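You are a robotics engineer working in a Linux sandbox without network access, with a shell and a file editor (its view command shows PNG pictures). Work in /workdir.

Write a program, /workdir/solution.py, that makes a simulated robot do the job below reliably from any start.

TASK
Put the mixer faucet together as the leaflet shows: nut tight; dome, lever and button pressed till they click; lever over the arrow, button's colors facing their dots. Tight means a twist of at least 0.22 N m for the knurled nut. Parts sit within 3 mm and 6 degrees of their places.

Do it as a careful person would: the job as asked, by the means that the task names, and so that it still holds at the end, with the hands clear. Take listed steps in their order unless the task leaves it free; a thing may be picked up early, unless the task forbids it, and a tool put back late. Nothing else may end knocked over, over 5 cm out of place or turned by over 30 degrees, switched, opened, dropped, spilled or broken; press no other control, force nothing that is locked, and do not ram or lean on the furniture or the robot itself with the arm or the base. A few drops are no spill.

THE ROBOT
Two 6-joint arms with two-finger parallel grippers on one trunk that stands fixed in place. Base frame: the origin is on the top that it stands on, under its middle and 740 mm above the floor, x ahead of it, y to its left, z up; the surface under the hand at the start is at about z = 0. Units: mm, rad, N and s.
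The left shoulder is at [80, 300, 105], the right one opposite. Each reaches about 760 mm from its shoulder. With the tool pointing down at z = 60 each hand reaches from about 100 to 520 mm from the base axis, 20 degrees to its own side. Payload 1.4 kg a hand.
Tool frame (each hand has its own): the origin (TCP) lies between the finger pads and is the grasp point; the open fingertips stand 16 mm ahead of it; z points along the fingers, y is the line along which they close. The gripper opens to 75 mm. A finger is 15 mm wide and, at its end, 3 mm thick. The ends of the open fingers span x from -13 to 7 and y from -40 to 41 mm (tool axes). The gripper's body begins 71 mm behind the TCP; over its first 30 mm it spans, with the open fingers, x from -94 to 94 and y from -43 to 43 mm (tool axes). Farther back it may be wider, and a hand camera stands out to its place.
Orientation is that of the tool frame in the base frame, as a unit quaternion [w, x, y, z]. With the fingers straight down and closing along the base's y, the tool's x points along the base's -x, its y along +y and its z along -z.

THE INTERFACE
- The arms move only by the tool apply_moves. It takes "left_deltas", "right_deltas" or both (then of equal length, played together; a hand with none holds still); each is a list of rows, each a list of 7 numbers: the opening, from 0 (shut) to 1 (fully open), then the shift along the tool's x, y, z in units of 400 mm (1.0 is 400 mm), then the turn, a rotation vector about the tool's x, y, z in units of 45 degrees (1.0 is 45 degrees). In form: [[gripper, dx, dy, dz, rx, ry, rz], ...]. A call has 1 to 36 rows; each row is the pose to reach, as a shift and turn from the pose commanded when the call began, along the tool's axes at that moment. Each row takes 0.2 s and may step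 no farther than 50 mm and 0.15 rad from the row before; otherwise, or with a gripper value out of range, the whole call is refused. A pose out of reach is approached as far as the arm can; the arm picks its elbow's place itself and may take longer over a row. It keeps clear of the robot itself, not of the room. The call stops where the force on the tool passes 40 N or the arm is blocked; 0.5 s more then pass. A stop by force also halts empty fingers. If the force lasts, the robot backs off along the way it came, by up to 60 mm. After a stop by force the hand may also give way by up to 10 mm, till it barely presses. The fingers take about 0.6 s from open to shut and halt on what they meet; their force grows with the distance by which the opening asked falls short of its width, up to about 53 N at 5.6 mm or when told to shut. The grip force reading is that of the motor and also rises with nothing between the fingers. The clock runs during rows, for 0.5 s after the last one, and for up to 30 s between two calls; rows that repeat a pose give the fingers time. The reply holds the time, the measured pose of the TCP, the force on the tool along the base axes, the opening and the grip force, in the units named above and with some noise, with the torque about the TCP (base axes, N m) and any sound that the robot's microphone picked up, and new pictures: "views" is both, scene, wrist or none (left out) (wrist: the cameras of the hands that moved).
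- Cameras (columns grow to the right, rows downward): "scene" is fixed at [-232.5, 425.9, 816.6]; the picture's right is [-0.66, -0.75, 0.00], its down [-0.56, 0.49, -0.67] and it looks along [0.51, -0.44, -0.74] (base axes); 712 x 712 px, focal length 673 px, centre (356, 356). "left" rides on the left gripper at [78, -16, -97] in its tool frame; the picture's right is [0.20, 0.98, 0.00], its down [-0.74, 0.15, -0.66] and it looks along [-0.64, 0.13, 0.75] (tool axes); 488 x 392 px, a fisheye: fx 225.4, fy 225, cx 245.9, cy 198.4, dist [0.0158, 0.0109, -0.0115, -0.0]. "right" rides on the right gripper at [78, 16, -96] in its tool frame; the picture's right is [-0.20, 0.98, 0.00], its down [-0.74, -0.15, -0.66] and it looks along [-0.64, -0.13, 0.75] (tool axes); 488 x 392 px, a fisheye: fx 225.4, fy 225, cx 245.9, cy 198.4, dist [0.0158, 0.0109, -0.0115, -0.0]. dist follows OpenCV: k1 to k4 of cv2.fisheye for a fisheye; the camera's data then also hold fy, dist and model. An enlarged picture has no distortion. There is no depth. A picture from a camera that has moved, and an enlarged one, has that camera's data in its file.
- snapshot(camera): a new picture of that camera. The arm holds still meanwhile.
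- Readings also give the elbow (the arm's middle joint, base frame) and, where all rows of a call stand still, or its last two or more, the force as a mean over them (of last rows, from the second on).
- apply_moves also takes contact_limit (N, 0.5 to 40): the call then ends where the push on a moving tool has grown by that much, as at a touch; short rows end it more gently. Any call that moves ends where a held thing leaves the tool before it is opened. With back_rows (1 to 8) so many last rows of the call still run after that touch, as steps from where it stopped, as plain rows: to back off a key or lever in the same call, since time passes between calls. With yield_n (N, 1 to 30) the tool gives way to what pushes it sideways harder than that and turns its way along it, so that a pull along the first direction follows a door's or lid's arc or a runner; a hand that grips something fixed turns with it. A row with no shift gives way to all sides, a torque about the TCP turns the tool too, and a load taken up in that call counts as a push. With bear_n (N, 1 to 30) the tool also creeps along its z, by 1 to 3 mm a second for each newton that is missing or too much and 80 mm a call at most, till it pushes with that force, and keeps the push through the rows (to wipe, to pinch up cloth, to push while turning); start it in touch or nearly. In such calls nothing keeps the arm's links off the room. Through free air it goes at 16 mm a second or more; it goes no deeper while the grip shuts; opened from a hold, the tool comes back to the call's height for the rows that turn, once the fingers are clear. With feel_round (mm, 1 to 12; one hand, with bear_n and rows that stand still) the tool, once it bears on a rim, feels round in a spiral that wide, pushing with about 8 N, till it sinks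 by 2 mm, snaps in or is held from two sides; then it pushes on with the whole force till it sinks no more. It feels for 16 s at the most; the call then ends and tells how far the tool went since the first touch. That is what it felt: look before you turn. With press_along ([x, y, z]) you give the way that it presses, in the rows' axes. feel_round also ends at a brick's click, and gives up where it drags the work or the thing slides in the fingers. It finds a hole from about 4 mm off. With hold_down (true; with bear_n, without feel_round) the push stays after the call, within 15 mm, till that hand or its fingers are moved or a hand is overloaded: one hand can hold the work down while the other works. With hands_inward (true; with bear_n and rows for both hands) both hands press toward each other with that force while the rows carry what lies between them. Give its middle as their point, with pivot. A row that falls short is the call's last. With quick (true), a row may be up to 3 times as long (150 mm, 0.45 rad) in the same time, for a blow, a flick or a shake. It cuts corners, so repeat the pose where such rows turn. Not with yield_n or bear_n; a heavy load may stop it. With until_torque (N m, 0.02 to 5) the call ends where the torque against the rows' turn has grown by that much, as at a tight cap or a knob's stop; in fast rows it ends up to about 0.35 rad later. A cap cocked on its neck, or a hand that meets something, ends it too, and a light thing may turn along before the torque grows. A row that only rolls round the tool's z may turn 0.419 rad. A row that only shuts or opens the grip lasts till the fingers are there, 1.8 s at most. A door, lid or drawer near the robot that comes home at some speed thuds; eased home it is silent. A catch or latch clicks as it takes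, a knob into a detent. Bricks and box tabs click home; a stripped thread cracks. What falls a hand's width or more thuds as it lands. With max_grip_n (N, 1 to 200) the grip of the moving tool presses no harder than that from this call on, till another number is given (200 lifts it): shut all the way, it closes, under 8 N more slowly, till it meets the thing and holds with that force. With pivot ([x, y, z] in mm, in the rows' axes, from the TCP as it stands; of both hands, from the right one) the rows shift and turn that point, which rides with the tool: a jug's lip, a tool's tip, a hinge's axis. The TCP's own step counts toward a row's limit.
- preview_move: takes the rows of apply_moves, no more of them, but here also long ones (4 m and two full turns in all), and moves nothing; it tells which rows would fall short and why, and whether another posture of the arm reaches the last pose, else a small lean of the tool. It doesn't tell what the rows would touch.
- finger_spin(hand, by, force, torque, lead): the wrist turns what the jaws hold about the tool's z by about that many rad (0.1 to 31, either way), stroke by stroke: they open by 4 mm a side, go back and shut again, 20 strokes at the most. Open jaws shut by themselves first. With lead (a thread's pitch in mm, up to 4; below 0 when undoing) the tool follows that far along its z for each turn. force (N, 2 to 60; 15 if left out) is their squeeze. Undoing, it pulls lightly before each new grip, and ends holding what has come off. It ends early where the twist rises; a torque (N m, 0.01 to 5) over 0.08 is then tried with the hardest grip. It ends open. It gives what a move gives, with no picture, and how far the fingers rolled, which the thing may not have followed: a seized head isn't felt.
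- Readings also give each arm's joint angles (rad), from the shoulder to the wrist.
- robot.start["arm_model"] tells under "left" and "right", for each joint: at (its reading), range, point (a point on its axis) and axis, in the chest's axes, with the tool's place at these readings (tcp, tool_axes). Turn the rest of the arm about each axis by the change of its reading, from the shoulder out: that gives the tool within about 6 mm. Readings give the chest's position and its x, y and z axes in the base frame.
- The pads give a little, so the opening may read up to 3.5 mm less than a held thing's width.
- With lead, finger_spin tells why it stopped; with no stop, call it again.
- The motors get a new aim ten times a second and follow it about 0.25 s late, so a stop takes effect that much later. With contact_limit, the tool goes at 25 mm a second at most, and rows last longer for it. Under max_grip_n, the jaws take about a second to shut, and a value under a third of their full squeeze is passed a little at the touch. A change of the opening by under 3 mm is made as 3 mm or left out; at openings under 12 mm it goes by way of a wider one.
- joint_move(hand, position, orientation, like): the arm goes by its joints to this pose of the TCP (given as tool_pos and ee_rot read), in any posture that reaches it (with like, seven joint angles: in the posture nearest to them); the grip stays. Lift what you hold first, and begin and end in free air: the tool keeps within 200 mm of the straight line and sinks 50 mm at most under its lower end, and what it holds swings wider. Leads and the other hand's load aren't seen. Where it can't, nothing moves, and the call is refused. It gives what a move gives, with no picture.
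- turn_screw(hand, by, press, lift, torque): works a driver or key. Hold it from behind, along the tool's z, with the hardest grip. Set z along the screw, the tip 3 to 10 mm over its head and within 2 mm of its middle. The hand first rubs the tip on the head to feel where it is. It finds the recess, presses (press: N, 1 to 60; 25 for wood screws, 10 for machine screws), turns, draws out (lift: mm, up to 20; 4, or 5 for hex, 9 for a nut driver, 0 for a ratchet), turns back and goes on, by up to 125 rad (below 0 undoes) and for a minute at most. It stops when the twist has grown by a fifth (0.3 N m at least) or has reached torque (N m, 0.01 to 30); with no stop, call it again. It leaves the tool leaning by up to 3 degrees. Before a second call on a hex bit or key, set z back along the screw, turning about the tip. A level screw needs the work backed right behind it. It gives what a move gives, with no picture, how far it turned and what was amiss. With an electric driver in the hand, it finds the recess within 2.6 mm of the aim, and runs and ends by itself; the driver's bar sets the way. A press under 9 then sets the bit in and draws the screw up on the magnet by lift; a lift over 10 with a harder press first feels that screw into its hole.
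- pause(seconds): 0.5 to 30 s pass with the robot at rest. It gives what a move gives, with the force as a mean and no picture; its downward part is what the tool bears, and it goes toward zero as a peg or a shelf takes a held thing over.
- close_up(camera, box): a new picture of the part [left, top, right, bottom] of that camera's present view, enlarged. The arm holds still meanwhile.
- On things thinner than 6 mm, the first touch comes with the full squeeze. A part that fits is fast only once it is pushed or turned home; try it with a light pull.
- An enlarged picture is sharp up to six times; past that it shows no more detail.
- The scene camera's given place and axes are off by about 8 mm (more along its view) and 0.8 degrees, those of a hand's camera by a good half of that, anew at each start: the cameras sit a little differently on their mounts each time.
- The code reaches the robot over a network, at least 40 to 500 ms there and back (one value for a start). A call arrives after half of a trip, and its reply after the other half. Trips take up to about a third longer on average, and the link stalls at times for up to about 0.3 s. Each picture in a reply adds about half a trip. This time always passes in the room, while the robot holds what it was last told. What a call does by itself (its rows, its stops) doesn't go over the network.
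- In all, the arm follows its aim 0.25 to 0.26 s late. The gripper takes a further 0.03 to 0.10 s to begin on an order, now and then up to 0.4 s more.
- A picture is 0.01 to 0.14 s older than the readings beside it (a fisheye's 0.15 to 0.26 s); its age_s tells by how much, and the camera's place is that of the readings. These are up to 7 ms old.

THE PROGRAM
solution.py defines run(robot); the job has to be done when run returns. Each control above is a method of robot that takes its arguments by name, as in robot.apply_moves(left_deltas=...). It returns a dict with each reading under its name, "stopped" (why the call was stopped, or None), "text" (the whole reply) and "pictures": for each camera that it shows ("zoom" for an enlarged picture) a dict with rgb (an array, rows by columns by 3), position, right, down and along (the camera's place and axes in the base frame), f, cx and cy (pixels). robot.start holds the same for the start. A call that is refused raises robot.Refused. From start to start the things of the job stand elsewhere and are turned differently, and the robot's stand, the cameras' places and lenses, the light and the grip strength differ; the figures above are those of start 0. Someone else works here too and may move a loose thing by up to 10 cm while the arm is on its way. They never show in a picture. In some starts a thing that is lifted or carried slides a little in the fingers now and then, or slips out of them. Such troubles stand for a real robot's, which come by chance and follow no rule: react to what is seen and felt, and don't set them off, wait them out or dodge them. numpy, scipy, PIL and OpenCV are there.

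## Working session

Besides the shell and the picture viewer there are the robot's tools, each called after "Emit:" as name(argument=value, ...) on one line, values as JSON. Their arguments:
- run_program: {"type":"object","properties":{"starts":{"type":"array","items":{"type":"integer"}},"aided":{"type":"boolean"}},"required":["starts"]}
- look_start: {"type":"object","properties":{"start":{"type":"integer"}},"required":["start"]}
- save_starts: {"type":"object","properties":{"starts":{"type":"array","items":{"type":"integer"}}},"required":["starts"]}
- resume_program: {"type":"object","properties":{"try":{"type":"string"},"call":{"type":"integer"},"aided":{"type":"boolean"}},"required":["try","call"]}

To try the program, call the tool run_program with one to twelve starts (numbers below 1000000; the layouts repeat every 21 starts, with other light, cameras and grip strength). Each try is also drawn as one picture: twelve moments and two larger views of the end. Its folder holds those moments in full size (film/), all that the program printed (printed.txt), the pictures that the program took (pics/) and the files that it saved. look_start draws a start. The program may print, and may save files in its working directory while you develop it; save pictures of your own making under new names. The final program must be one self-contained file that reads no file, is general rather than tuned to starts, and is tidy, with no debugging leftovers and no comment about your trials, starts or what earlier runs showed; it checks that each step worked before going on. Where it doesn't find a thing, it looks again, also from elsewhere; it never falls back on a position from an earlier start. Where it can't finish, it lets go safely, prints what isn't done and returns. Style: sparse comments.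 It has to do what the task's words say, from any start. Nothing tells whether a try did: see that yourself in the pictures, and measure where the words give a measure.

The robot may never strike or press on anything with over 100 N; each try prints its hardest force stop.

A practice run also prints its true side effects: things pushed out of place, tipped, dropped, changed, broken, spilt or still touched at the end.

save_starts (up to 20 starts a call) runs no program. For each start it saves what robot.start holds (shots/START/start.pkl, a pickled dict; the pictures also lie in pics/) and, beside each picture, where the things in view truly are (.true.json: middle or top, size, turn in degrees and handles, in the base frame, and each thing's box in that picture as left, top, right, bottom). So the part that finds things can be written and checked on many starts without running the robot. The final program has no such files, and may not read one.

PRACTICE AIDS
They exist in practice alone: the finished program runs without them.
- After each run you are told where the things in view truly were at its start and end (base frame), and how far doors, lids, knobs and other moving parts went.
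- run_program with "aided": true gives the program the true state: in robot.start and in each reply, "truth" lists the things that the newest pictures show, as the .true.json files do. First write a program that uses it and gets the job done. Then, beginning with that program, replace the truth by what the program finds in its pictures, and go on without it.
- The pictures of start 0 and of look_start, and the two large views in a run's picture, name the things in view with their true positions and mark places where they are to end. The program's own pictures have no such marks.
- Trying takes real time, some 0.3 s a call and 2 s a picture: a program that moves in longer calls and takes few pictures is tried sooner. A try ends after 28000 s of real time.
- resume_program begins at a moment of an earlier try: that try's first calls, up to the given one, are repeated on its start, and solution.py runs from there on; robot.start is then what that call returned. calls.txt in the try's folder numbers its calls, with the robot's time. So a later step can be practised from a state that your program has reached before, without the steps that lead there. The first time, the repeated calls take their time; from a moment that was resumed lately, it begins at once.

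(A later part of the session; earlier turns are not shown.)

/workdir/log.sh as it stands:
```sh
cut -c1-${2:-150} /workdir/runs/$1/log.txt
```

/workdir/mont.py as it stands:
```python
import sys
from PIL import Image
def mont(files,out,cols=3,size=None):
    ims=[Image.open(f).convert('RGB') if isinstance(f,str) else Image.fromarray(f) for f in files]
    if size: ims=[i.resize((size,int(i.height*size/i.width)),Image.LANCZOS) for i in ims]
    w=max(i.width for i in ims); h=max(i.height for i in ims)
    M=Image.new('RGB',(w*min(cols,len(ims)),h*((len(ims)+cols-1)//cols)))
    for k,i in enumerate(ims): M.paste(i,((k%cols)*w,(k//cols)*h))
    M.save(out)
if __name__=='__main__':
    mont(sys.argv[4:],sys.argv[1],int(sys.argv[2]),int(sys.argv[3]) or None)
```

Emit:
run_program(starts=[0,19,14], aided=true)

```text
start 0: the program ran to its end; ended at 5117 s after 1523 calls; force stops 0; side effects: none; picture: runs/030_start0/film.png
truly, at the start (base frame, mm): foot ring middle [277.0, 218.0, 10.0], turned -98.0 degrees; glide ring middle [275.0, 394.0, 15.0], turned -94.0 degrees; glide ring middle [269.0, 307.0, 15.0], turned -94.0 degrees; swivel spout middle [354.0, 316.0, 57.0], turned 176.0 degrees; valve cartridge middle [352.0, -236.0, 42.0], turned -66.0 degrees; knurled nut middle [370.0, -310.0, 18.0], turned -92.0 degrees; dome cover middle [367.0, -398.0, 13.0], turned -92.0 degrees; faucet lever middle [253.0, -414.0, 11.0], turned 70.0 degrees; hot and cold button middle [299.0, -345.0, 11.0], turned -63.0 degrees; parts tray middle [311.0, 304.0, 37.0], turned -94.0 degrees; parts tray middle [328.0, -309.0, 11.0], turned -92.0 degrees; faucet block middle [315.0, -13.0, 61.0], turned -90.0 degrees; leaflet middle [572.0, -23.0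, 133.0], turned -80.0 degrees
truly, at the end (base frame, mm): foot ring middle [315.0, -13.0, 38.0], turned -91.0 degrees; glide ring middle [316.0, -13.0, 46.0], turned -131.0 degrees; glide ring middle [269.0, 307.0, 15.0], turned -94.0 degrees; swivel spout middle [264.0, 19.0, 100.0], turned -122.0 degrees; valve cartridge middle [352.0, -236.0, 42.0], turned -66.0 degrees; knurled nut middle [370.0, -310.0, 18.0], turned -92.0 degrees; dome cover middle [367.0, -398.0, 13.0], turned -92.0 degrees; faucet lever middle [253.0, -414.0, 11.0], turned 70.0 degrees; hot and cold button middle [299.0, -345.0, 11.0], turned -63.0 degrees; parts tray middle [310.0, 304.0, 37.0], turned -94.0 degrees; parts tray middle [328.0, -309.0, 11.0], turned -92.0 degrees
truly, parts that move: tall freezer door turns from 0 (shut) to 112 (open) degrees: 0 at the start, 0 to 0 on the way, 0 at the end

start 19: the program ran to its end; ended at 2002 s after 998 calls; force stops 0; side effects: none; picture: runs/030_start19/film.png
truly, at the start (base frame, mm): foot ring middle [147.0, 71.0, 6.0], turned 91.0 degrees; glide ring middle [281.0, 270.0, 15.0], turned -88.0 degrees; glide ring middle [284.0, 182.0, 15.0], turned -88.0 degrees; swivel spout middle [367.0, 200.0, 57.0], turned -178.0 degrees; valve cartridge middle [336.0, -295.0, 42.0], turned -77.0 degrees; knurled nut middle [378.0, -375.0, 18.0], turned -94.0 degrees; dome cover middle [371.0, -463.0, 13.0], turned -94.0 degrees; faucet lever middle [290.0, -452.0, 19.0], turned 24.0 degrees; hot and cold button middle [227.0, -345.0, 7.0], turned 120.0 degrees; parts tray middle [336.0, -372.0, 11.0], turned -94.0 degrees; parts tray middle [326.0, 183.0, 37.0], turned -88.0 degrees; faucet block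 middle [315.0, -113.0, 61.0], turned -90.0 degrees; leaflet middle [536.0, 9.0, 133.0], turned -88.0 degrees
truly, at the end (base frame, mm): glide ring middle [315.0, -113.0, 101.0], turned 172.0 degrees; glide ring middle [315.0, -114.0, 46.0], turned -143.0 degrees; swivel spout middle [255.0, -110.0, 100.0], turned -93.0 degrees; dome cover middle [315.0, -113.0, 134.0], turned -89.0 degrees; faucet lever middle [278.0, -112.0, 159.0], turned -91.0 degrees; hot and cold button middle [311.0, -292.0, 11.0], turned -176.0 degrees; parts tray middle [336.0, -372.0, 11.0], turned -94.0 degrees; parts tray middle [326.0, 183.0, 37.0], turned -88.0 degrees; faucet block middle [315.0, -113.0, 61.0], turned -90.0 degrees

start 14: the program ran to its end; ended at 1750 s after 974 calls; force stops 0; side effects: faucet dome is still touched; picture: runs/030_start14/film.png
truly, at the start (base frame, mm): foot ring middle [206.0, 394.0, 6.0], turned 20.0 degrees; glide ring middle [259.0, 469.0, 15.0], turned -73.0 degrees; glide ring middle [285.0, 385.0, 15.0], turned -73.0 degrees; swivel spout middle [380.0, 422.0, 32.0], turned -171.0 degrees; valve cartridge middle [314.0, -161.0, 42.0], turned 86.0 degrees; knurled nut middle [370.0, -211.0, 18.0], turned -93.0 degrees; dome cover middle [370.0, -315.0, 13.0], turned 45.0 degrees; faucet lever middle [122.0, -91.0, 9.0], turned -140.0 degrees; hot and cold button middle [142.0, -178.0, 7.0], turned 3.0 degrees; parts tray middle [325.0, 398.0, 37.0], turned -73.0 degrees; parts tray middle [328.0, -208.0, 11.0], turned -93.0 degrees; faucet block middle [315.0, 87.0, 61.0], turned -90.0 degrees; leaflet middle [573.0, 119.0, 133.0], turned -86.0 degrees
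truly, at the end (base frame, mm): foot ring middle [315.0, 87.0, 38.0], turned -1.0 degrees; glide ring middle [315.0, 87.0, 101.0], turned -73.0 degrees; glide ring middle [316.0, 87.0, 46.0], turned -154.0 degrees; swivel spout middle [255.0, 84.0, 100.0], turned -87.0 degrees; valve cartridge middle [313.0, 87.0, 123.0], turned -90.0 degrees; knurled nut middle [315.0, 87.0, 118.0], turned -12.0 degrees; dome cover middle [310.0, -329.0, 228.0], turned 54.0 degrees; faucet lever middle [122.0, -91.0, 9.0], turned -140.0 degrees; hot and cold button middle [142.0, -178.0, 7.0], turned 3.0 degrees; parts tray middle [324.0, 397.0, 37.0], turned -73.0 degrees; parts tray middle [372.0, -160.0, 11.0], turned -84.0 degrees; faucet block middle [315.0, 87.0, 61.0], turned -90.0 degrees
```

```bash
cd /workdir; cat > brief.sh <<'E'
#!/bin/bash
# brief.sh run [from] : log without the detail lines
grep -v "^    slide\|^    wiggle\|^  push\|^   slip\|^   moved\|^  pre \|^  grasp\|^  settle\|^  hand\|^  trim\|^  find\|^  tray\|^  err\|^  stroke\|^  truth" /workdir/runs/$1/log.txt | cut -c1-${2:-140}
E
chmod +x brief.sh; ./log.sh 030_start0 130 | head -28;  ./brief.sh 030_start0 | sed -n 4,45p
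```

```text
left arm calibrated to 0.4 mm
right arm calibrated to 0.4 mm
== CKPT call 46 t=100.8 real=85 wait=72 pics=22 calibrated
  tray [ -4.18 316.28   0.48] yaw -3.9 tilt 0.1 ['[ -4. 317.   0.] yaw -4.0 tilt 0.0']
  tray [  13.86 -294.11    0.09] yaw -1.9 tilt 0.0 ['[  13. -296.    0.] yaw -2.0 tilt 0.0']
  find #0 foot ring: [-38.4  230.63   4.7 ] yaw 24.1 tilt 0.0 score 0.86
  find #1 lower glide ring: [-38.98 408.13  12.24] yaw 66.6 tilt 0.9 score 0.87
  find #2 spout: [ 34.38 269.16   3.86] yaw -94.4 tilt 0.5 score 0.74
  find #3 upper glide ring: [-45.58 319.48  12.58] yaw 142.2 tilt 0.6 score 0.90
  find #4 cartridge: [  38.04 -219.98    4.26] yaw -152.4 tilt 0.7 score 0.87
  find #5 nut: [  55.01 -296.68    3.03] yaw -32.7 tilt 1.6 score 0.76
  find #6 dome: [  51.54 -385.86    2.94] yaw -71.4 tilt 0.2 score 0.69
  find #7 lever: [-100.73 -387.76    3.02] yaw 160.0 tilt 11.0 score 0.80
  find #8 button: [ -14.58 -332.93   -0.25] yaw 24.7 tilt 7.0 score 0.78
  err foot ring         [-0.4  -0.37 -0.3 ] yaw 0.0 tilt 0.0 0.0
  err lower glide ring  [ 1.01  1.14 -1.51] yaw 0.0 tilt 1.0 0.0
  err spout             [-0.02 -0.77 -0.03] yaw -0.0 tilt 0.0 0.0
  err upper glide ring  [ 0.4  -0.52 -1.17] yaw 0.0 tilt 1.0 0.0
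  err cartridge         [-0.96  2.06 -0.21] yaw 1.0 tilt 1.0 0.0
  err nut               [-0.36  0.35 -1.52] yaw -0.0 tilt 2.0 0.0
  err dome              [-0.46 -0.82 -1.06] yaw -0.0 tilt 0.0 0.0
  err lever             [-1.62 -0.35 -0.14] yaw -0.0 tilt 11.0 11.0
  err button            [ 2.1  -1.33 -4.85] yaw -2.0 tilt 7.0 0.0
== CKPT call 88 t=255.3 real=236 wait=163 pics=40 found
foot ring right 1.8 [ 0.  0. 45.] yaw 30.0 tilt 0.0 lean 43.0
  pre #9 foot ring: [-38.54 231.52   4.06] yaw 24.1 tilt 0.2 score 0.79
  pre #10 foot ring: [-39.24 231.54   3.62] yaw 24.1 tilt 0.2 score 0.81
  pre #11 foot ring: [-39.11 231.88   3.61] yaw 24.1 tilt 0.2 score 0.82
== CKPT call 88 t=255.3 real=236 wait=163 pics=40 found
foot ring right 1.8 [ 0.  0. 45.] yaw 30.0 tilt 0.0 lean 43.0
== CKPT call 102 t=282.1 real=263 wait=185 pics=44 hover foot ring
  seat #14 foot ring: [-0.24 -0.38 33.8 ] yaw 33.9 tilt 0.5 score 0.65
== CKPT call 127 t=313.6 real=302 wait=221 pics=48 done foot ring
lower glide ring left 1.3 [ 0.   0.  56.5] yaw 30.0 tilt 0.0 lean 29.0
== CKPT call 144 t=345.6 real=334 wait=247 pics=52 hover lower glide ring
  seat #20 lower glide ring: [ 0.09  0.22 44.99] yaw 34.1 tilt 0.5 score 0.68
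== CKPT call 163 t=371.8 real=365 wait=276 pics=56 done lower glide ring
spout left 2.3 [ 0.  0. 48.] yaw -30.0 tilt 0.0 lean 29.0
== CKPT call 179 t=397.2 real=389 wait=295 pics=60 hover spout
  seat #26 spout: [-0.08  0.22 49.07] yaw -30.7 tilt 0.6 score 0.50
  seat #27 spout: [-0.66 -0.19 48.22] yaw -32.4 tilt 1.1 score 0.43
  seat #28 spout: [ 0.32 -0.32 48.71] yaw -30.7 tilt 0.7 score 0.42
spout: the spout is not seen on the faucet
spout: the spout is not found
spout: the spout is not found
spout: the spout is not found
spout: the spout is not found
spout: the spout is not found
spout: the spout is not found
spout: the spout is not found
spout: the spout is not found
spout: the spout is not found
spout: the spout is not found
spout: the spout is not found
spout: the spout is not found
Stopped: the spout is not in its place. Not mounted: spout, upper glide ring, cartridge, nut, dome, lever, button
END 5116.9 4102.057457685471
```

```bash
cd /workdir; ./brief.sh 030_start19 | grep -v CKPT | sed -n 3,75p; echo; ./brief.sh 030_start14 | grep -v "CKPT" | sed -n 3,70p; python3 mont.py /tmp/m1.png 3 520 runs/030_start0/v_02[678]_seat.jpg
```

```text
foot ring right 1.9 [ 0.  0. 45.] yaw 180.0 tilt 0.0 lean 43.0
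  seat #16 foot ring: [ 0.12  0.24 33.81] yaw 175.6 tilt 0.4 score 0.66
lower glide ring left 1.1 [ 0.   0.  56.5] yaw 45.0 tilt 0.0 lean 29.0
  seat #22 lower glide ring: [-0.12 -0.4  44.76] yaw 36.1 tilt 0.7 score 0.73
spout left 1.4 [ 0.  0. 48.] yaw 0.0 tilt 0.0 lean 29.0
  seat #28 spout: [ 0.92  0.11 48.19] yaw -0.3 tilt 2.1 score 0.69
upper glide ring left 1.3 [  0.   0. 107.] yaw -15.0 tilt 0.0 lean 29.0
  seat #34 upper glide ring: [  0.34   0.15 100.54] yaw -13.0 tilt 1.7 score 0.73
cartridge right 2.0 [ 0.  0. 85.] yaw 0.0 tilt 0.0 lean 22.0
  seat #40 cartridge: [-0.38 -0.28 84.79] yaw -0.4 tilt 0.1 score 0.76
nut right 0.7 [  0.    0.  109.5] yaw -45.0 tilt 0.0 lean 22.0
  seat #46 nut: [ -0.1    0.27 108.8 ] yaw -50.7 tilt 0.9 score 0.65
   [357] stopped in row 5 (right hand): the torque grew by the amount asked; the commanded pose is now the measured one
   [367] stopped in row 7 (right hand): the torque grew by the amount asked; the commanded pose is now the measured one
   [377] stopped in row 6 (right hand): the torque grew by the amount asked; the commanded pose is now the measured one
   [387] stopped in row 7 (right hand): the torque grew by the amount asked; the commanded pose is now the measured one
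nut: the nut does not get tight
  seat #47 nut: [ -0.11   0.26 104.35] yaw -57.7 tilt 0.5 score 0.72
   [406] stopped in row 8 (right hand): the torque grew by the amount asked; the commanded pose is now the measured one
   [416] stopped in row 27 (right hand): the torque grew by the amount asked; the commanded pose is now the measured one
   [426] stopped in row 3 (right hand): the torque grew by the amount asked; the commanded pose is now the measured one
   [436] stopped in row 3 (right hand): the torque grew by the amount asked; the commanded pose is now the measured one
   [446] stopped in row 10 (right hand): the torque grew by the amount asked; the commanded pose is now the measured one
   [455] stopped in row 3 (right hand): the torque grew by the amount asked; the commanded pose is now the measured one
   [465] stopped in row 3 (right hand): the torque grew by the amount asked; the commanded pose is now the measured one
   [474] stopped in row 3 (right hand): the torque grew by the amount asked; the commanded pose is now the measured one
nut: the nut does not get tight
  seat #48 nut: [ -0.17   0.03 104.48] yaw -57.7 tilt 0.9 score 0.67
   [487] stopped in row 14 (right hand): the torque grew by the amount asked; the commanded pose is now the measured one
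   [499] stopped in row 3 (right hand): the torque grew by the amount asked; the commanded pose is now the measured one
   [511] stopped in row 3 (right hand): the torque grew by the amount asked; the commanded pose is now the measured one
   [521] stopped in row 3 (right hand): the torque grew by the amount asked; the commanded pose is now the measured one
   [527] stopped in row 4 (right hand): the torque grew by the amount asked; the commanded pose is now the measured one
  seat #49 nut: [ -0.     0.1  104.43] yaw -60.0 tilt 0.9 score 0.70
dome right 1.2 [  0.    0.  124.5] yaw -60.0 tilt 0.0 lean 22.0
   [564] heard: snap
  seat #55 dome: [ -0.09   0.1  124.85] yaw -64.8 tilt 0.1 score 0.89
lever right 3.2 [  -5.   -180.      8.39] yaw 80.0 tilt 15.0 lean 22.0
lever right 1.1 [  0.    0.  143.5] yaw 0.0 tilt 0.0 lean 22.0
   [629] heard: snap
  seat #65 lever: [  0.27   0.03 143.54] yaw -0.8 tilt 0.4 score 0.64
button right 4.2 [  0.   0. 167.] yaw 0.0 tilt 0.0 lean 29.0
button: the button does not click
button right 8.4 [  -5. -180.    4.] yaw -80.0 tilt 0.0 lean 29.0
button right 3.0 [  0.   0. 167.] yaw 0.0 tilt 0.0 lean 29.0
button: the button does not click
button right 2.8 [  0.   0. 167.] yaw 0.0 tilt 0.0 lean 28.0
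button: the button does not click
button right 8.4 [  -5. -180.    4.] yaw -80.0 tilt 0.0 lean 28.0
button right 3.0 [  0.   0. 167.] yaw 0.0 tilt 0.0 lean 29.0
button: the button does not click
button right 2.6 [  0.   0. 167.] yaw 0.0 tilt 0.0 lean 29.0
button: the button does not click
button right 2.6 [  0.   0. 167.] yaw 0.0 tilt 0.0 lean 28.0
button: the button does not click
button right 2.5 [  0.   0. 167.] yaw 0.0 tilt 0.0 lean 29.0
button: the button does not click
button right 2.6 [  0.   0. 167.] yaw 0.0 tilt 0.0 lean 29.0
button: the button does not click
button right 2.5 [  0.   0. 167.] yaw 0.0 tilt 0.0 lean 29.0
button: the button does not click
button right 2.5 [  0.   0. 167.] yaw 0.0 tilt 0.0 lean 29.0
button: the button does not click
button right 2.5 [  0.   0. 167.] yaw 0.0 tilt 0.0 lean 29.0
button: the button does not click
button right 2.5 [  0.   0. 167.] yaw 0.0 tilt 0.0 lean 29.0
button: the button does not click
Stopped: the button is not in its place. Not mounted: button
END 2001.5 2181.1417491436005

foot ring left 3.5 [ 0.  0. 45.] yaw 135.0 tilt 0.0 lean 29.0
  seat #14 foot ring: [-0.22 -0.39 33.94] yaw 137.0 tilt 0.5 score 0.65
lower glide ring left 1.1 [ 0.   0.  56.5] yaw -165.0 tilt 0.0 lean 15.0
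  seat #20 lower glide ring: [-0.17  0.36 44.72] yaw -159.6 tilt 0.6 score 0.74
spout left 3.1 [ 0.  0. 48.] yaw 90.0 tilt 0.0 lean 22.0
  seat #26 spout: [ 0.38  0.44 48.17] yaw 93.5 tilt 1.4 score 0.44
  seat #27 spout: [-0.41  1.53 48.2 ] yaw 90.1 tilt 2.1 score 0.61
  seat #31 spout: [-0.17  0.29 48.89] yaw 0.6 tilt 2.0 score 0.59
upper glide ring left 1.1 [  0.   0. 107.] yaw 105.0 tilt 0.0 lean 22.0
  seat #37 upper glide ring: [ -0.69  -0.5  100.1 ] yaw 109.0 tilt 2.1 score 0.69
cartridge right 4.4 [ -95. -120.    0.] yaw -20.0 tilt 0.0 lean 22.0
cartridge left 1.9 [ 0.  0. 85.] yaw 0.0 tilt 0.0 lean 22.0
  seat #47 cartridge: [ 2.84 -1.28 85.26] yaw 0.2 tilt 3.7 score 0.62
nut right 0.8 [  0.    0.  109.5] yaw 60.0 tilt 0.0 lean 29.0
nut: the nut is no longer there
nut right 0.8 [  0.    0.  109.5] yaw 30.0 tilt 0.0 lean 29.0
  seat #55 nut: [ -0.17   0.24 108.92] yaw 42.5 tilt 0.5 score 0.74
   [437] stopped in row 24 (left hand): the torque grew by the amount asked; the commanded pose is now the measured one
   [445] stopped in row 7 (left hand): the torque grew by the amount asked; the commanded pose is now the measured one
   [455] stopped in row 5 (left hand): the torque grew by the amount asked; the commanded pose is now the measured one
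   [465] stopped in row 6 (left hand): the torque grew by the amount asked; the commanded pose is now the measured one
nut: the nut does not get tight
  seat #56 nut: [ -0.34  -0.15 104.34] yaw 51.7 tilt 0.7 score 0.62
   [487] stopped in row 6 (left hand): the torque grew by the amount asked; the commanded pose is now the measured one
   [497] stopped in row 6 (left hand): the torque grew by the amount asked; the commanded pose is now the measured one
   [507] stopped in row 17 (left hand): the held thing left the tool; the commanded pose is now the measured one
   [514] stopped in row 14 (left hand): the torque grew by the amount asked; the commanded pose is now the measured one
  seat #57 nut: [ -0.77  -0.18 104.67] yaw 50.2 tilt 0.7 score 0.68
dome right 1.8 [  0.    0.  124.5] yaw 60.0 tilt 0.0 lean 29.0
dome: the dome slipped out
dome right 1.6 [  0.    0.  124.5] yaw 90.0 tilt 0.0 lean 29.0
dome: the dome does not click
dome right 0.8 [  0.    0.  124.5] yaw 105.0 tilt 0.0 lean 29.0
dome: the dome does not click
dome right 0.8 [  0.    0.  124.5] yaw 105.0 tilt 0.0 lean 29.0
dome: the dome does not click
dome right 0.8 [  0.    0.  124.5] yaw 105.0 tilt 0.0 lean 29.0
dome: the dome does not click
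dome right 0.9 [  0.    0.  124.5] yaw 105.0 tilt 0.0 lean 28.0
dome: the dome does not click
dome right 0.9 [  0.    0.  124.5] yaw 105.0 tilt 0.0 lean 28.0
dome: the dome does not click
dome right 0.9 [  0.    0.  124.5] yaw 105.0 tilt 0.0 lean 29.0
dome: the dome does not click
dome right 0.9 [  0.    0.  124.5] yaw 105.0 tilt 0.0 lean 29.0
dome: the dome does not click
dome right 0.9 [  0.    0.  124.5] yaw 105.0 tilt 0.0 lean 28.0
dome: the dome does not click
dome right 0.9 [  0.    0.  124.5] yaw 105.0 tilt 0.0 lean 29.0
dome: the dome does not click
dome right 0.9 [  0.    0.  124.5] yaw 105.0 tilt 0.0 lean 28.0
dome: the dome does not click
dome right 0.9 [  0.    0.  124.5] yaw 105.0 tilt 0.0 lean 29.0
dome: the dome does not click
dome right 0.9 [  0.    0.  124.5] yaw 105.0 tilt 0.0 lean 29.0
dome: the dome does not click
Stopped: the dome is not in its place. Not mounted: dome, lever, button
END 1750.2 2075.1217756271362
```

View /tmp/m1.png

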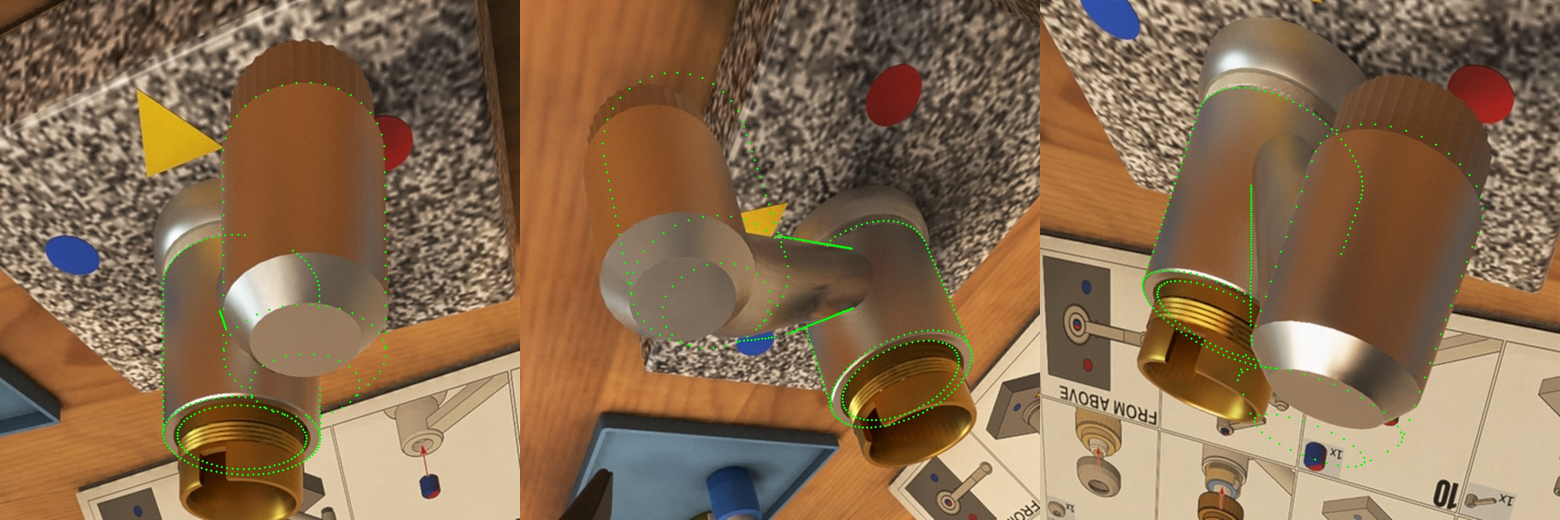

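```bash
cd /workdir; grep "stroke" runs/030_start19/log.txt | sed 's/stopped in row.*measured one/STOP/; s/the torque.*one/STOP/' | cut -c1-90 | head -42; echo; grep "stroke" runs/030_start14/log.txt | sed 's/stopped in row.*measured one/STOP/; s/the torque.*one/STOP/' | cut -c1-90; awk '/^button right 4.2/{f=1} f' runs/030_start19/log.txt | head -48 | cut -c1-130
```

```text
  stroke 135.5 None [0.08, -0.13, 0.05] 52.1
  stroke 135.6 None [0.19, -0.1, 0.04] 53.8
  stroke 135.4 None [-0.04, -0.01, 0.05] 52.1
  stroke 135.2 None [0.13, -0.11, 0.04] 53.8
  stroke 135.3 None [0.13, -0.1, 0.01] 52.1
  stroke 135.1 None [0.01, 0.02, 0.03] 53.8
  stroke 135.1 None [0.0, 0.07, 0.03] 52.1
  stroke 135.0 None [0.02, 0.03, -0.01] 53.8
  stroke 13.1 STOP [-0.06, -0.1, -0.07] 52.1
  stroke 21.0 None [-0.04, -0.08, 0.5] 53.1
  stroke 18.5 STOP [0.05, 0.05, 0.04] 52.7
  stroke 21.1 None [0.03, -0.2, 0.4] 52.9
  stroke 18.2 STOP [-0.02, 0.0, -0.05] 52.5
  stroke 20.7 None [0.11, -0.02, 0.45] 52.7
  stroke 19.3 STOP [-0.06, 0.03, -0.09] 52.5
  stroke 21.3 None [0.0, -0.1, 0.42] 52.7
  stroke 27.1 STOP [-0.08, -0.19, -0.03] 52.5
  stroke 24.0 None [-0.04, 0.0, 0.07] 52.5
  stroke 99.5 STOP [0.08, 0.06, -0.1] 53.8
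  stroke 23.9 None [0.03, -0.1, 0.03] 52.9
  stroke 1.6 STOP [0.03, -0.01, 0.02] 53.1
  stroke 23.1 None [-0.01, -0.09, 0.06] 52.9
  stroke 2.1 STOP [0.03, 0.02, -0.05] 53.1
  stroke 23.9 None [0.05, -0.08, 0.08] 52.9
  stroke 30.0 STOP [0.05, 0.08, -0.01] 52.5
  stroke 22.9 None [0.08, -0.12, 0.05] 53.1
  stroke 1.0 STOP [-0.01, -0.11, -0.07] 52.7
  stroke 23.1 None [0.03, -0.13, 0.15] 53.3
  stroke 1.8 STOP [0.03, -0.25, -0.03] 52.7
  stroke 22.7 None [0.02, 0.04, 0.13] 53.1
  stroke 0.8 STOP [0.07, 0.18, 0.0] 52.5
  stroke 49.0 STOP [0.15, 0.15, -0.17] 53.5
  stroke 24.2 None [0.01, -0.15, 0.04] 53.3
  stroke 1.1 STOP [-0.02, 0.18, 0.03] 52.5
  stroke 22.1 None [0.03, -0.21, 0.1] 53.3
  stroke 0.9 STOP [0.02, -0.08, -0.13] 52.3
  stroke 22.8 None [0.03, -0.09, 0.12] 53.3
  stroke 0.3 STOP [0.02, -0.17, -0.03] 52.3
  stroke 0.4 STOP [0.05, -0.14, 0.02] 52.1

  stroke 144.0 None [-0.04, -0.09, 0.06] 52.4
  stroke 143.7 None [0.06, 0.06, 0.07] 53.0
  stroke 143.6 None [0.18, 0.19, 0.02] 53.7
  stroke 143.9 None [-0.06, -0.3, 0.07] 53.7
  stroke 143.4 None [0.08, -0.07, 0.05] 52.0
  stroke 143.5 None [0.0, -0.1, 0.04] 52.7
  stroke 143.8 None [-0.04, -0.14, 0.07] 53.4
  stroke 88.4 STOP [0.15, -0.23, -0.34] 53.7
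  stroke 21.3 None [-0.01, -0.01, 0.32] 53.7
  stroke 19.5 STOP [-0.07, -0.05, -0.02] 53.4
  stroke 21.4 None [0.02, 0.01, 0.31] 53.4
  stroke 11.8 STOP [0.07, 0.0, 0.0] 52.4
  stroke 21.1 None [0.03, -0.01, 0.36] 53.4
  stroke 13.0 STOP [-0.07, -0.01, -0.01] 52.4
  stroke 21.5 None [0.0, -0.04, 0.29] 53.7
  stroke 12.9 STOP [0.06, -0.04, -0.07] 52.4
  stroke 21.5 None [0.09, 0.03, 0.3] 53.0
  stroke 14.9 STOP [0.03, 0.0, -0.07] 52.7
  stroke 21.6 None [0.01, -0.02, 0.26] 53.7
  stroke 62.9 STOP [0.0, 0.01, -0.02] 14.6
  stroke 12.2 STOP [-0.01, 0.01, -0.07] 52.0
button right 4.2 [  0.   0. 167.] yaw 0.0 tilt 0.0 lean 29.0
  pre #66 button: [ -89.34 -234.14   -1.96] yaw -146.5 tilt 8.0 score 0.77
  pre #67 button: [ -88.97 -235.59   -2.8 ] yaw -145.4 tilt 6.5 score 0.76
  pre #68 button: [ -88.54 -234.52   -2.08] yaw -143.3 tilt 6.3 score 0.71
  grasp miss [-0.44 -0.04  0.1 ] width 13.7 [ 0.7 -0.6  1. ]
   slip 0.88 0.84 [-0.39 -0.44  0.33] [0.43 0.34 0.48]
  hand #69 button: [  2.97  -4.07 192.7 ] yaw -1.1 tilt 1.5 score 0.84
   moved in hand [ 1.16 -2.08  1.  ] [-0.75 -0.98 -0.48]
== CKPT call 650 t=1506.8 real=1545 wait=1397 pics=120 hover button
  trim [-0.35  0.55 -0.09]
   slip 0.89 0.83 [-0.72 -1.1   0.69] [-3.11 -0.71 -0.93]
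  hand #70 button: [ -2.57   0.21 187.45] yaw 1.3 tilt 1.2 score 0.89
   moved in hand [-0.82 -0.98  0.67] [0.5  0.68 1.02]
  settle [-0.02  0.32  0.33] [ -0.37   0.86 177.33] yaw -0.1 tilt 0.2
    slide 171.3 [ -1.     1.04 173.25] yaw -0.0 tilt 0.2 [1.1 0.6 1.6]
    slide 168.0 [  1.98   1.38 167.83] yaw -0.3 tilt 0.7 [2.7 0.6 1.3]
  push 6 [  1.55   0.94 167.03] yaw -0.1 tilt 0.6 [1.8 0.9 6.1]
  push 12 [  0.97   0.11 166.05] yaw -0.1 tilt 0.4 [ 1.4  1.  10.2]
  push 17 [  0.15  -0.98 164.95] yaw -0.1 tilt 0.2 [ 1.1  0.7 15.6]
  push 21 [ -0.19  -1.38 164.07] yaw -0.1 tilt 0.4 [-0.2 -0.3 17.8]
  push 24 [ -1.24  -1.06 160.29] yaw -0.0 tilt 1.1 [ 1.4  1.4 19. ]
  push 27 [ -1.03  -1.92 159.09] yaw -0.2 tilt 1.3 [ 1.1  0.7 21.2]
  push 30 [ -1.52  -1.57 158.7 ] yaw 0.0 tilt 1.4 [ 3.   1.2 23.9]
  push 33 [ -1.51  -2.28 158.31] yaw -0.2 tilt 1.4 [ 1.2  1.8 25.9]
  push 36 [ -1.45  -2.67 157.8 ] yaw -0.1 tilt 1.4 [ 2.2  2.1 28.2]
button: the button does not click
button right 8.4 [  -5. -180.    4.] yaw -80.0 tilt 0.0 lean 29.0
   slip 0.91 0.89 [-0.55 -0.69  0.48] [-0.58 -0.34 -0.59]
  hand #71 button: [  -4.4  -178.55   74.78] yaw -80.3 tilt 0.6 score 0.89
   moved in hand [ 0.11  1.21 -0.25] [ 0.44  0.67 -1.01]
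button right 3.0 [  0.   0. 167.] yaw 0.0 tilt 0.0 lean 29.0
  pre #72 button: [  -5.6  -179.4     2.37] yaw -83.3 tilt 6.9 score 0.73
  pre #73 button: [  -6.05 -180.22    2.6 ] yaw -83.1 tilt 7.6 score 0.78
  pre #74 button: [  -6.46 -179.78    3.4 ] yaw -82.1 tilt 7.4 score 0.77
  grasp miss [-0.26  0.4  -0.11] width 13.4 [0.6 0.9 0.4]
   slip 0.9 0.88 [-0.68 -0.4   0.44] [0.19 0.25 0.25]
  hand #75 button: [  2.25  -2.65 192.91] yaw -0.9 tilt 1.7 score 0.88
   moved in hand [ 0.74 -0.87 -0.66] [-0.33 -1.79 -0.26]
== CKPT call 696 t=1580.8 real=1620 wait=1464 pics=127 hover button
  trim [ 0.53 -0.58 -0.13]
   slip 0.91 0.9 [-0.43 -0.23  0.27] [0.23 0.27 0.12]
  hand #76 button: [ -0.33   0.24 186.42] yaw -0.1 tilt 0.3 score 0.90
   moved in hand [-0.16 -0.02  0.1 ] [ 0.16  0.12 -0.21]
  settle [ 0.23 -0.4  -1.53] [  0.76  -0.98 175.47] yaw 0.1 tilt 0.4
    slide 169.5 [  2.14  -0.21 171.56] yaw 0.1 tilt 0.9 [ 0.5 -0.2  1.3]
    slide 168.0 [  1.82   0.09 171.35] yaw -0.0 tilt 0.9 [ 1.1 -0.4  1.1]
    wiggle 0 [2. 0.] 6.0 [0. 0.] [  3.16  -0.65 167.7 ] yaw 0.2 tilt 0.6 [-1.4  0.3 -0.5]
  push 6 [  2.31  -0.44 165.97] yaw 0.3 tilt 0.9 [1.  0.9 5.8]
```

```bash
cd /workdir; awk '/^dome right 1.8/{f=1} f' runs/030_start14/log.txt | head -75 | cut -c1-130
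```

```text
dome right 1.8 [  0.    0.  124.5] yaw 60.0 tilt 0.0 lean 29.0
  pre #58 dome: [  54.83 -401.78    3.96] yaw 6.9 tilt 0.3 score 0.75
  pre #59 dome: [  55.   -402.1     3.75] yaw 6.9 tilt 0.3 score 0.79
  pre #60 dome: [  54.97 -402.42    3.84] yaw 6.9 tilt 0.1 score 0.85
  grasp miss [-0.01  0.59  0.56] width 55.4 [-0.4  0.4  2.3]
dome: the dome slipped out
  tray [  8.86 309.02   0.02] yaw 17.4 tilt 0.0 ['[ 10. 311.   0.] yaw 17.0 tilt 0.0']
  tray [  58.01 -247.05    0.14] yaw 5.7 tilt 0.1 ['[  13. -295.    0.] yaw -3.0 tilt 0.0']
  find #61 dome: [ 166.6  -395.92    5.09] yaw -14.7 tilt 14.0 score 0.75
dome right 1.6 [  0.    0.  124.5] yaw 90.0 tilt 0.0 lean 29.0
  pre #62 dome: [ 165.79 -393.99    6.3 ] yaw -14.8 tilt 13.7 score 0.67
  pre #63 dome: [ 165.5  -394.14    6.03] yaw -14.7 tilt 14.0 score 0.72
  pre #64 dome: [ 165.47 -394.29    5.51] yaw -14.8 tilt 13.6 score 0.80
  grasp miss [ 0.84 -0.03 -0.59] width 51.7 [ 1.6 -0.2  1.4]
   slip 0.9 0.88 [ 0.07 -0.12 -0.06] [-0.11  0.01 -1.61]
  hand #65 dome: [  0.78  -1.02 178.34] yaw 89.8 tilt 1.0 score 0.88
   moved in hand [ 0.07 -0.62  1.34] [ 0.66 -0.74  0.  ]
== CKPT call 580 t=1275.0 real=1308 wait=1138 pics=128 hover dome
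  trim [-0.14 -0.31 -0.14]
   slip 0.9 0.91 [-0.    0.    0.02] [-0.02  0.01 -0.03]
  hand #66 dome: [ -0.34   0.01 143.61] yaw 90.0 tilt 0.3 score 0.91
   moved in hand [ 0.03 -0.06 -0.07] [-0.05 -0.04 -0.  ]
  settle [0.3  0.1  0.36] [  0.16  -0.21 134.36] yaw 90.0 tilt 0.2
    slide 128.4 [ -0.13  -0.39 127.25] yaw 90.0 tilt 0.1 [2.  1.4 1.2]
  push 6 [ -1.26  -0.29 125.38] yaw 90.1 tilt 0.2 [1.2 2.4 2.6]
  push 12 [ -2.03  -0.82 124.  ] yaw 90.0 tilt 0.4 [0.9 1.8 8.3]
  push 17 [ -3.82  -1.78 122.19] yaw 90.1 tilt 0.8 [ 0.6 -0.2 12.5]
  push 21 [ -4.53  -1.91 121.33] yaw 90.2 tilt 1.2 [ 2.3  1.3 16.6]
  push 24 [ -5.21  -2.12 120.66] yaw 90.2 tilt 1.4 [ 0.2 -0.5 17.5]
  push 27 [ -6.7   -2.67 118.13] yaw 90.3 tilt 1.8 [ 1.5  0.4 20.9]
  push 30 [ -7.    -2.88 115.06] yaw 90.3 tilt 2.4 [ 1.3 -1.2 21.7]
  push 33 [ -7.35  -2.65 112.68] yaw 90.4 tilt 2.6 [ 1.   0.7 23.9]
  push 36 [ -8.15  -2.62 112.15] yaw 90.5 tilt 3.0 [ 0.4  0.2 26.9]
dome: the dome does not click
dome right 0.8 [  0.    0.  124.5] yaw 105.0 tilt 0.0 lean 29.0
   slip 0.91 0.91 [ 0.08 -0.09 -0.04] [-0.08 -0.07 -0.21]
  hand #67 dome: [ -1.93   0.66 184.87] yaw 104.8 tilt 1.4 score 0.91
   moved in hand [-0.13  0.47 -0.3 ] [-0.21 -0.05 -0.  ]
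== CKPT call 604 t=1303.8 real=1358 wait=1186 pics=131 hover dome
  trim [ 0.47 -0.6  -0.21]
   slip 0.87 0.86 [ 0.08 -0.12 -0.05] [-0.13 -0.04 -0.57]
  hand #68 dome: [ -0.44  -0.49 142.77] yaw 105.1 tilt 0.1 score 0.86
   moved in hand [-0.08  0.12  0.03] [ 0.11 -0.01  0.  ]
  settle [ 0.34 -0.26  0.14] [  0.81  -0.86 134.14] yaw 105.0 tilt 0.1
    slide 128.1 [  0.59  -1.12 129.57] yaw 105.1 tilt 0.3 [ 1.1  1.3 -0.2]
    slide 125.5 [  0.89   0.02 126.57] yaw 104.8 tilt 0.6 [0.9 2.1 0.6]
  push 6 [  0.15  -0.42 125.14] yaw 105.0 tilt 0.4 [0.1 2.2 5. ]
  push 12 [ -0.66  -1.02 123.51] yaw 104.9 tilt 0.5 [-0.2 -1.   6.5]
  push 17 [ -2.18  -1.99 122.02] yaw 104.8 tilt 0.9 [ 0.7  0.2 11.3]
  push 21 [ -3.4   -1.64 121.12] yaw 104.9 tilt 1.1 [ 1.5  1.4 17.1]
  push 24 [ -3.16  -2.08 120.27] yaw 104.9 tilt 1.2 [ 0.1 -0.7 19.7]
  push 27 [ -4.46  -3.44 117.98] yaw 105.0 tilt 1.7 [ 0.   0.2 20.6]
  push 30 [ -4.58  -3.44 114.9 ] yaw 105.0 tilt 2.3 [ 0.3  1.5 23.3]
  push 33 [ -5.36  -3.23 112.81] yaw 105.0 tilt 2.4 [ 1.8  2.2 26.2]
  push 36 [ -5.79  -3.35 111.82] yaw 105.1 tilt 2.5 [-0.1  0.7 28.4]
dome: the dome does not click
dome right 0.8 [  0.    0.  124.5] yaw 105.0 tilt 0.0 lean 29.0
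   slip 0.91 0.91 [ 0.02 -0.01 -0.01] [ 0.01 -0.03 -0.22]
  hand #69 dome: [ -0.4    0.86 184.81] yaw 105.0 tilt 1.7 score 0.91
   moved in hand [ 0.08  0.17 -0.28] [-0.32 -0.09 -0.  ]
== CKPT call 630 t=1334.1 real=1406 wait=1231 pics=134 hover dome
  trim [-0.79  0.21  0.01]
   slip 0.85 0.87 [-0.19  0.17  0.1 ] [ 0.12  0.15 -0.02]
  hand #70 dome: [  0.38  -0.22 141.59] yaw 105.0 tilt 0.2 score 0.87
   moved in hand [ 0.19 -0.19 -0.15] [-0.13 -0.13 -0.  ]
  settle [ 0.23  0.19 -0.44] [ -0.56   0.4  133.56] yaw 105.0 tilt 0.1
    slide 127.6 [ -1.03  -0.58 130.55] yaw 105.0 tilt 0.4 [ 0.  -0.9  1.8]
    slide 125.5 [ -0.34   1.09 125.76] yaw 105.1 tilt 0.1 [0.6 1.  3.6]
  push 6 [ -1.33   1.09 124.43] yaw 105.2 tilt 0.1 [ 0.8 -0.3  8.6]
  push 12 [ -2.01   0.94 123.06] yaw 105.2 tilt 0.3 [ 0.8  1.2 12.3]
  push 17 [ -2.21  -1.15 121.3 ] yaw 105.1 tilt 0.9 [ 0.1 -1.6 15. ]
  push 21 [ -3.16  -1.25 119.85] yaw 105.2 tilt 1.2 [-0.7 -0.4 19.1]
  push 24 [ -4.9   -1.82 117.91] yaw 105.3 tilt 1.5 [-0.2 -0.7 21.1]
  push 27 [ -5.68  -1.5  114.8 ] yaw 105.5 tilt 2.0 [ 0.5  0.  23.5]
  push 30 [ -5.84  -1.5  112.65] yaw 105.4 tilt 2.3 [-0.3  0.9 25.7]
```

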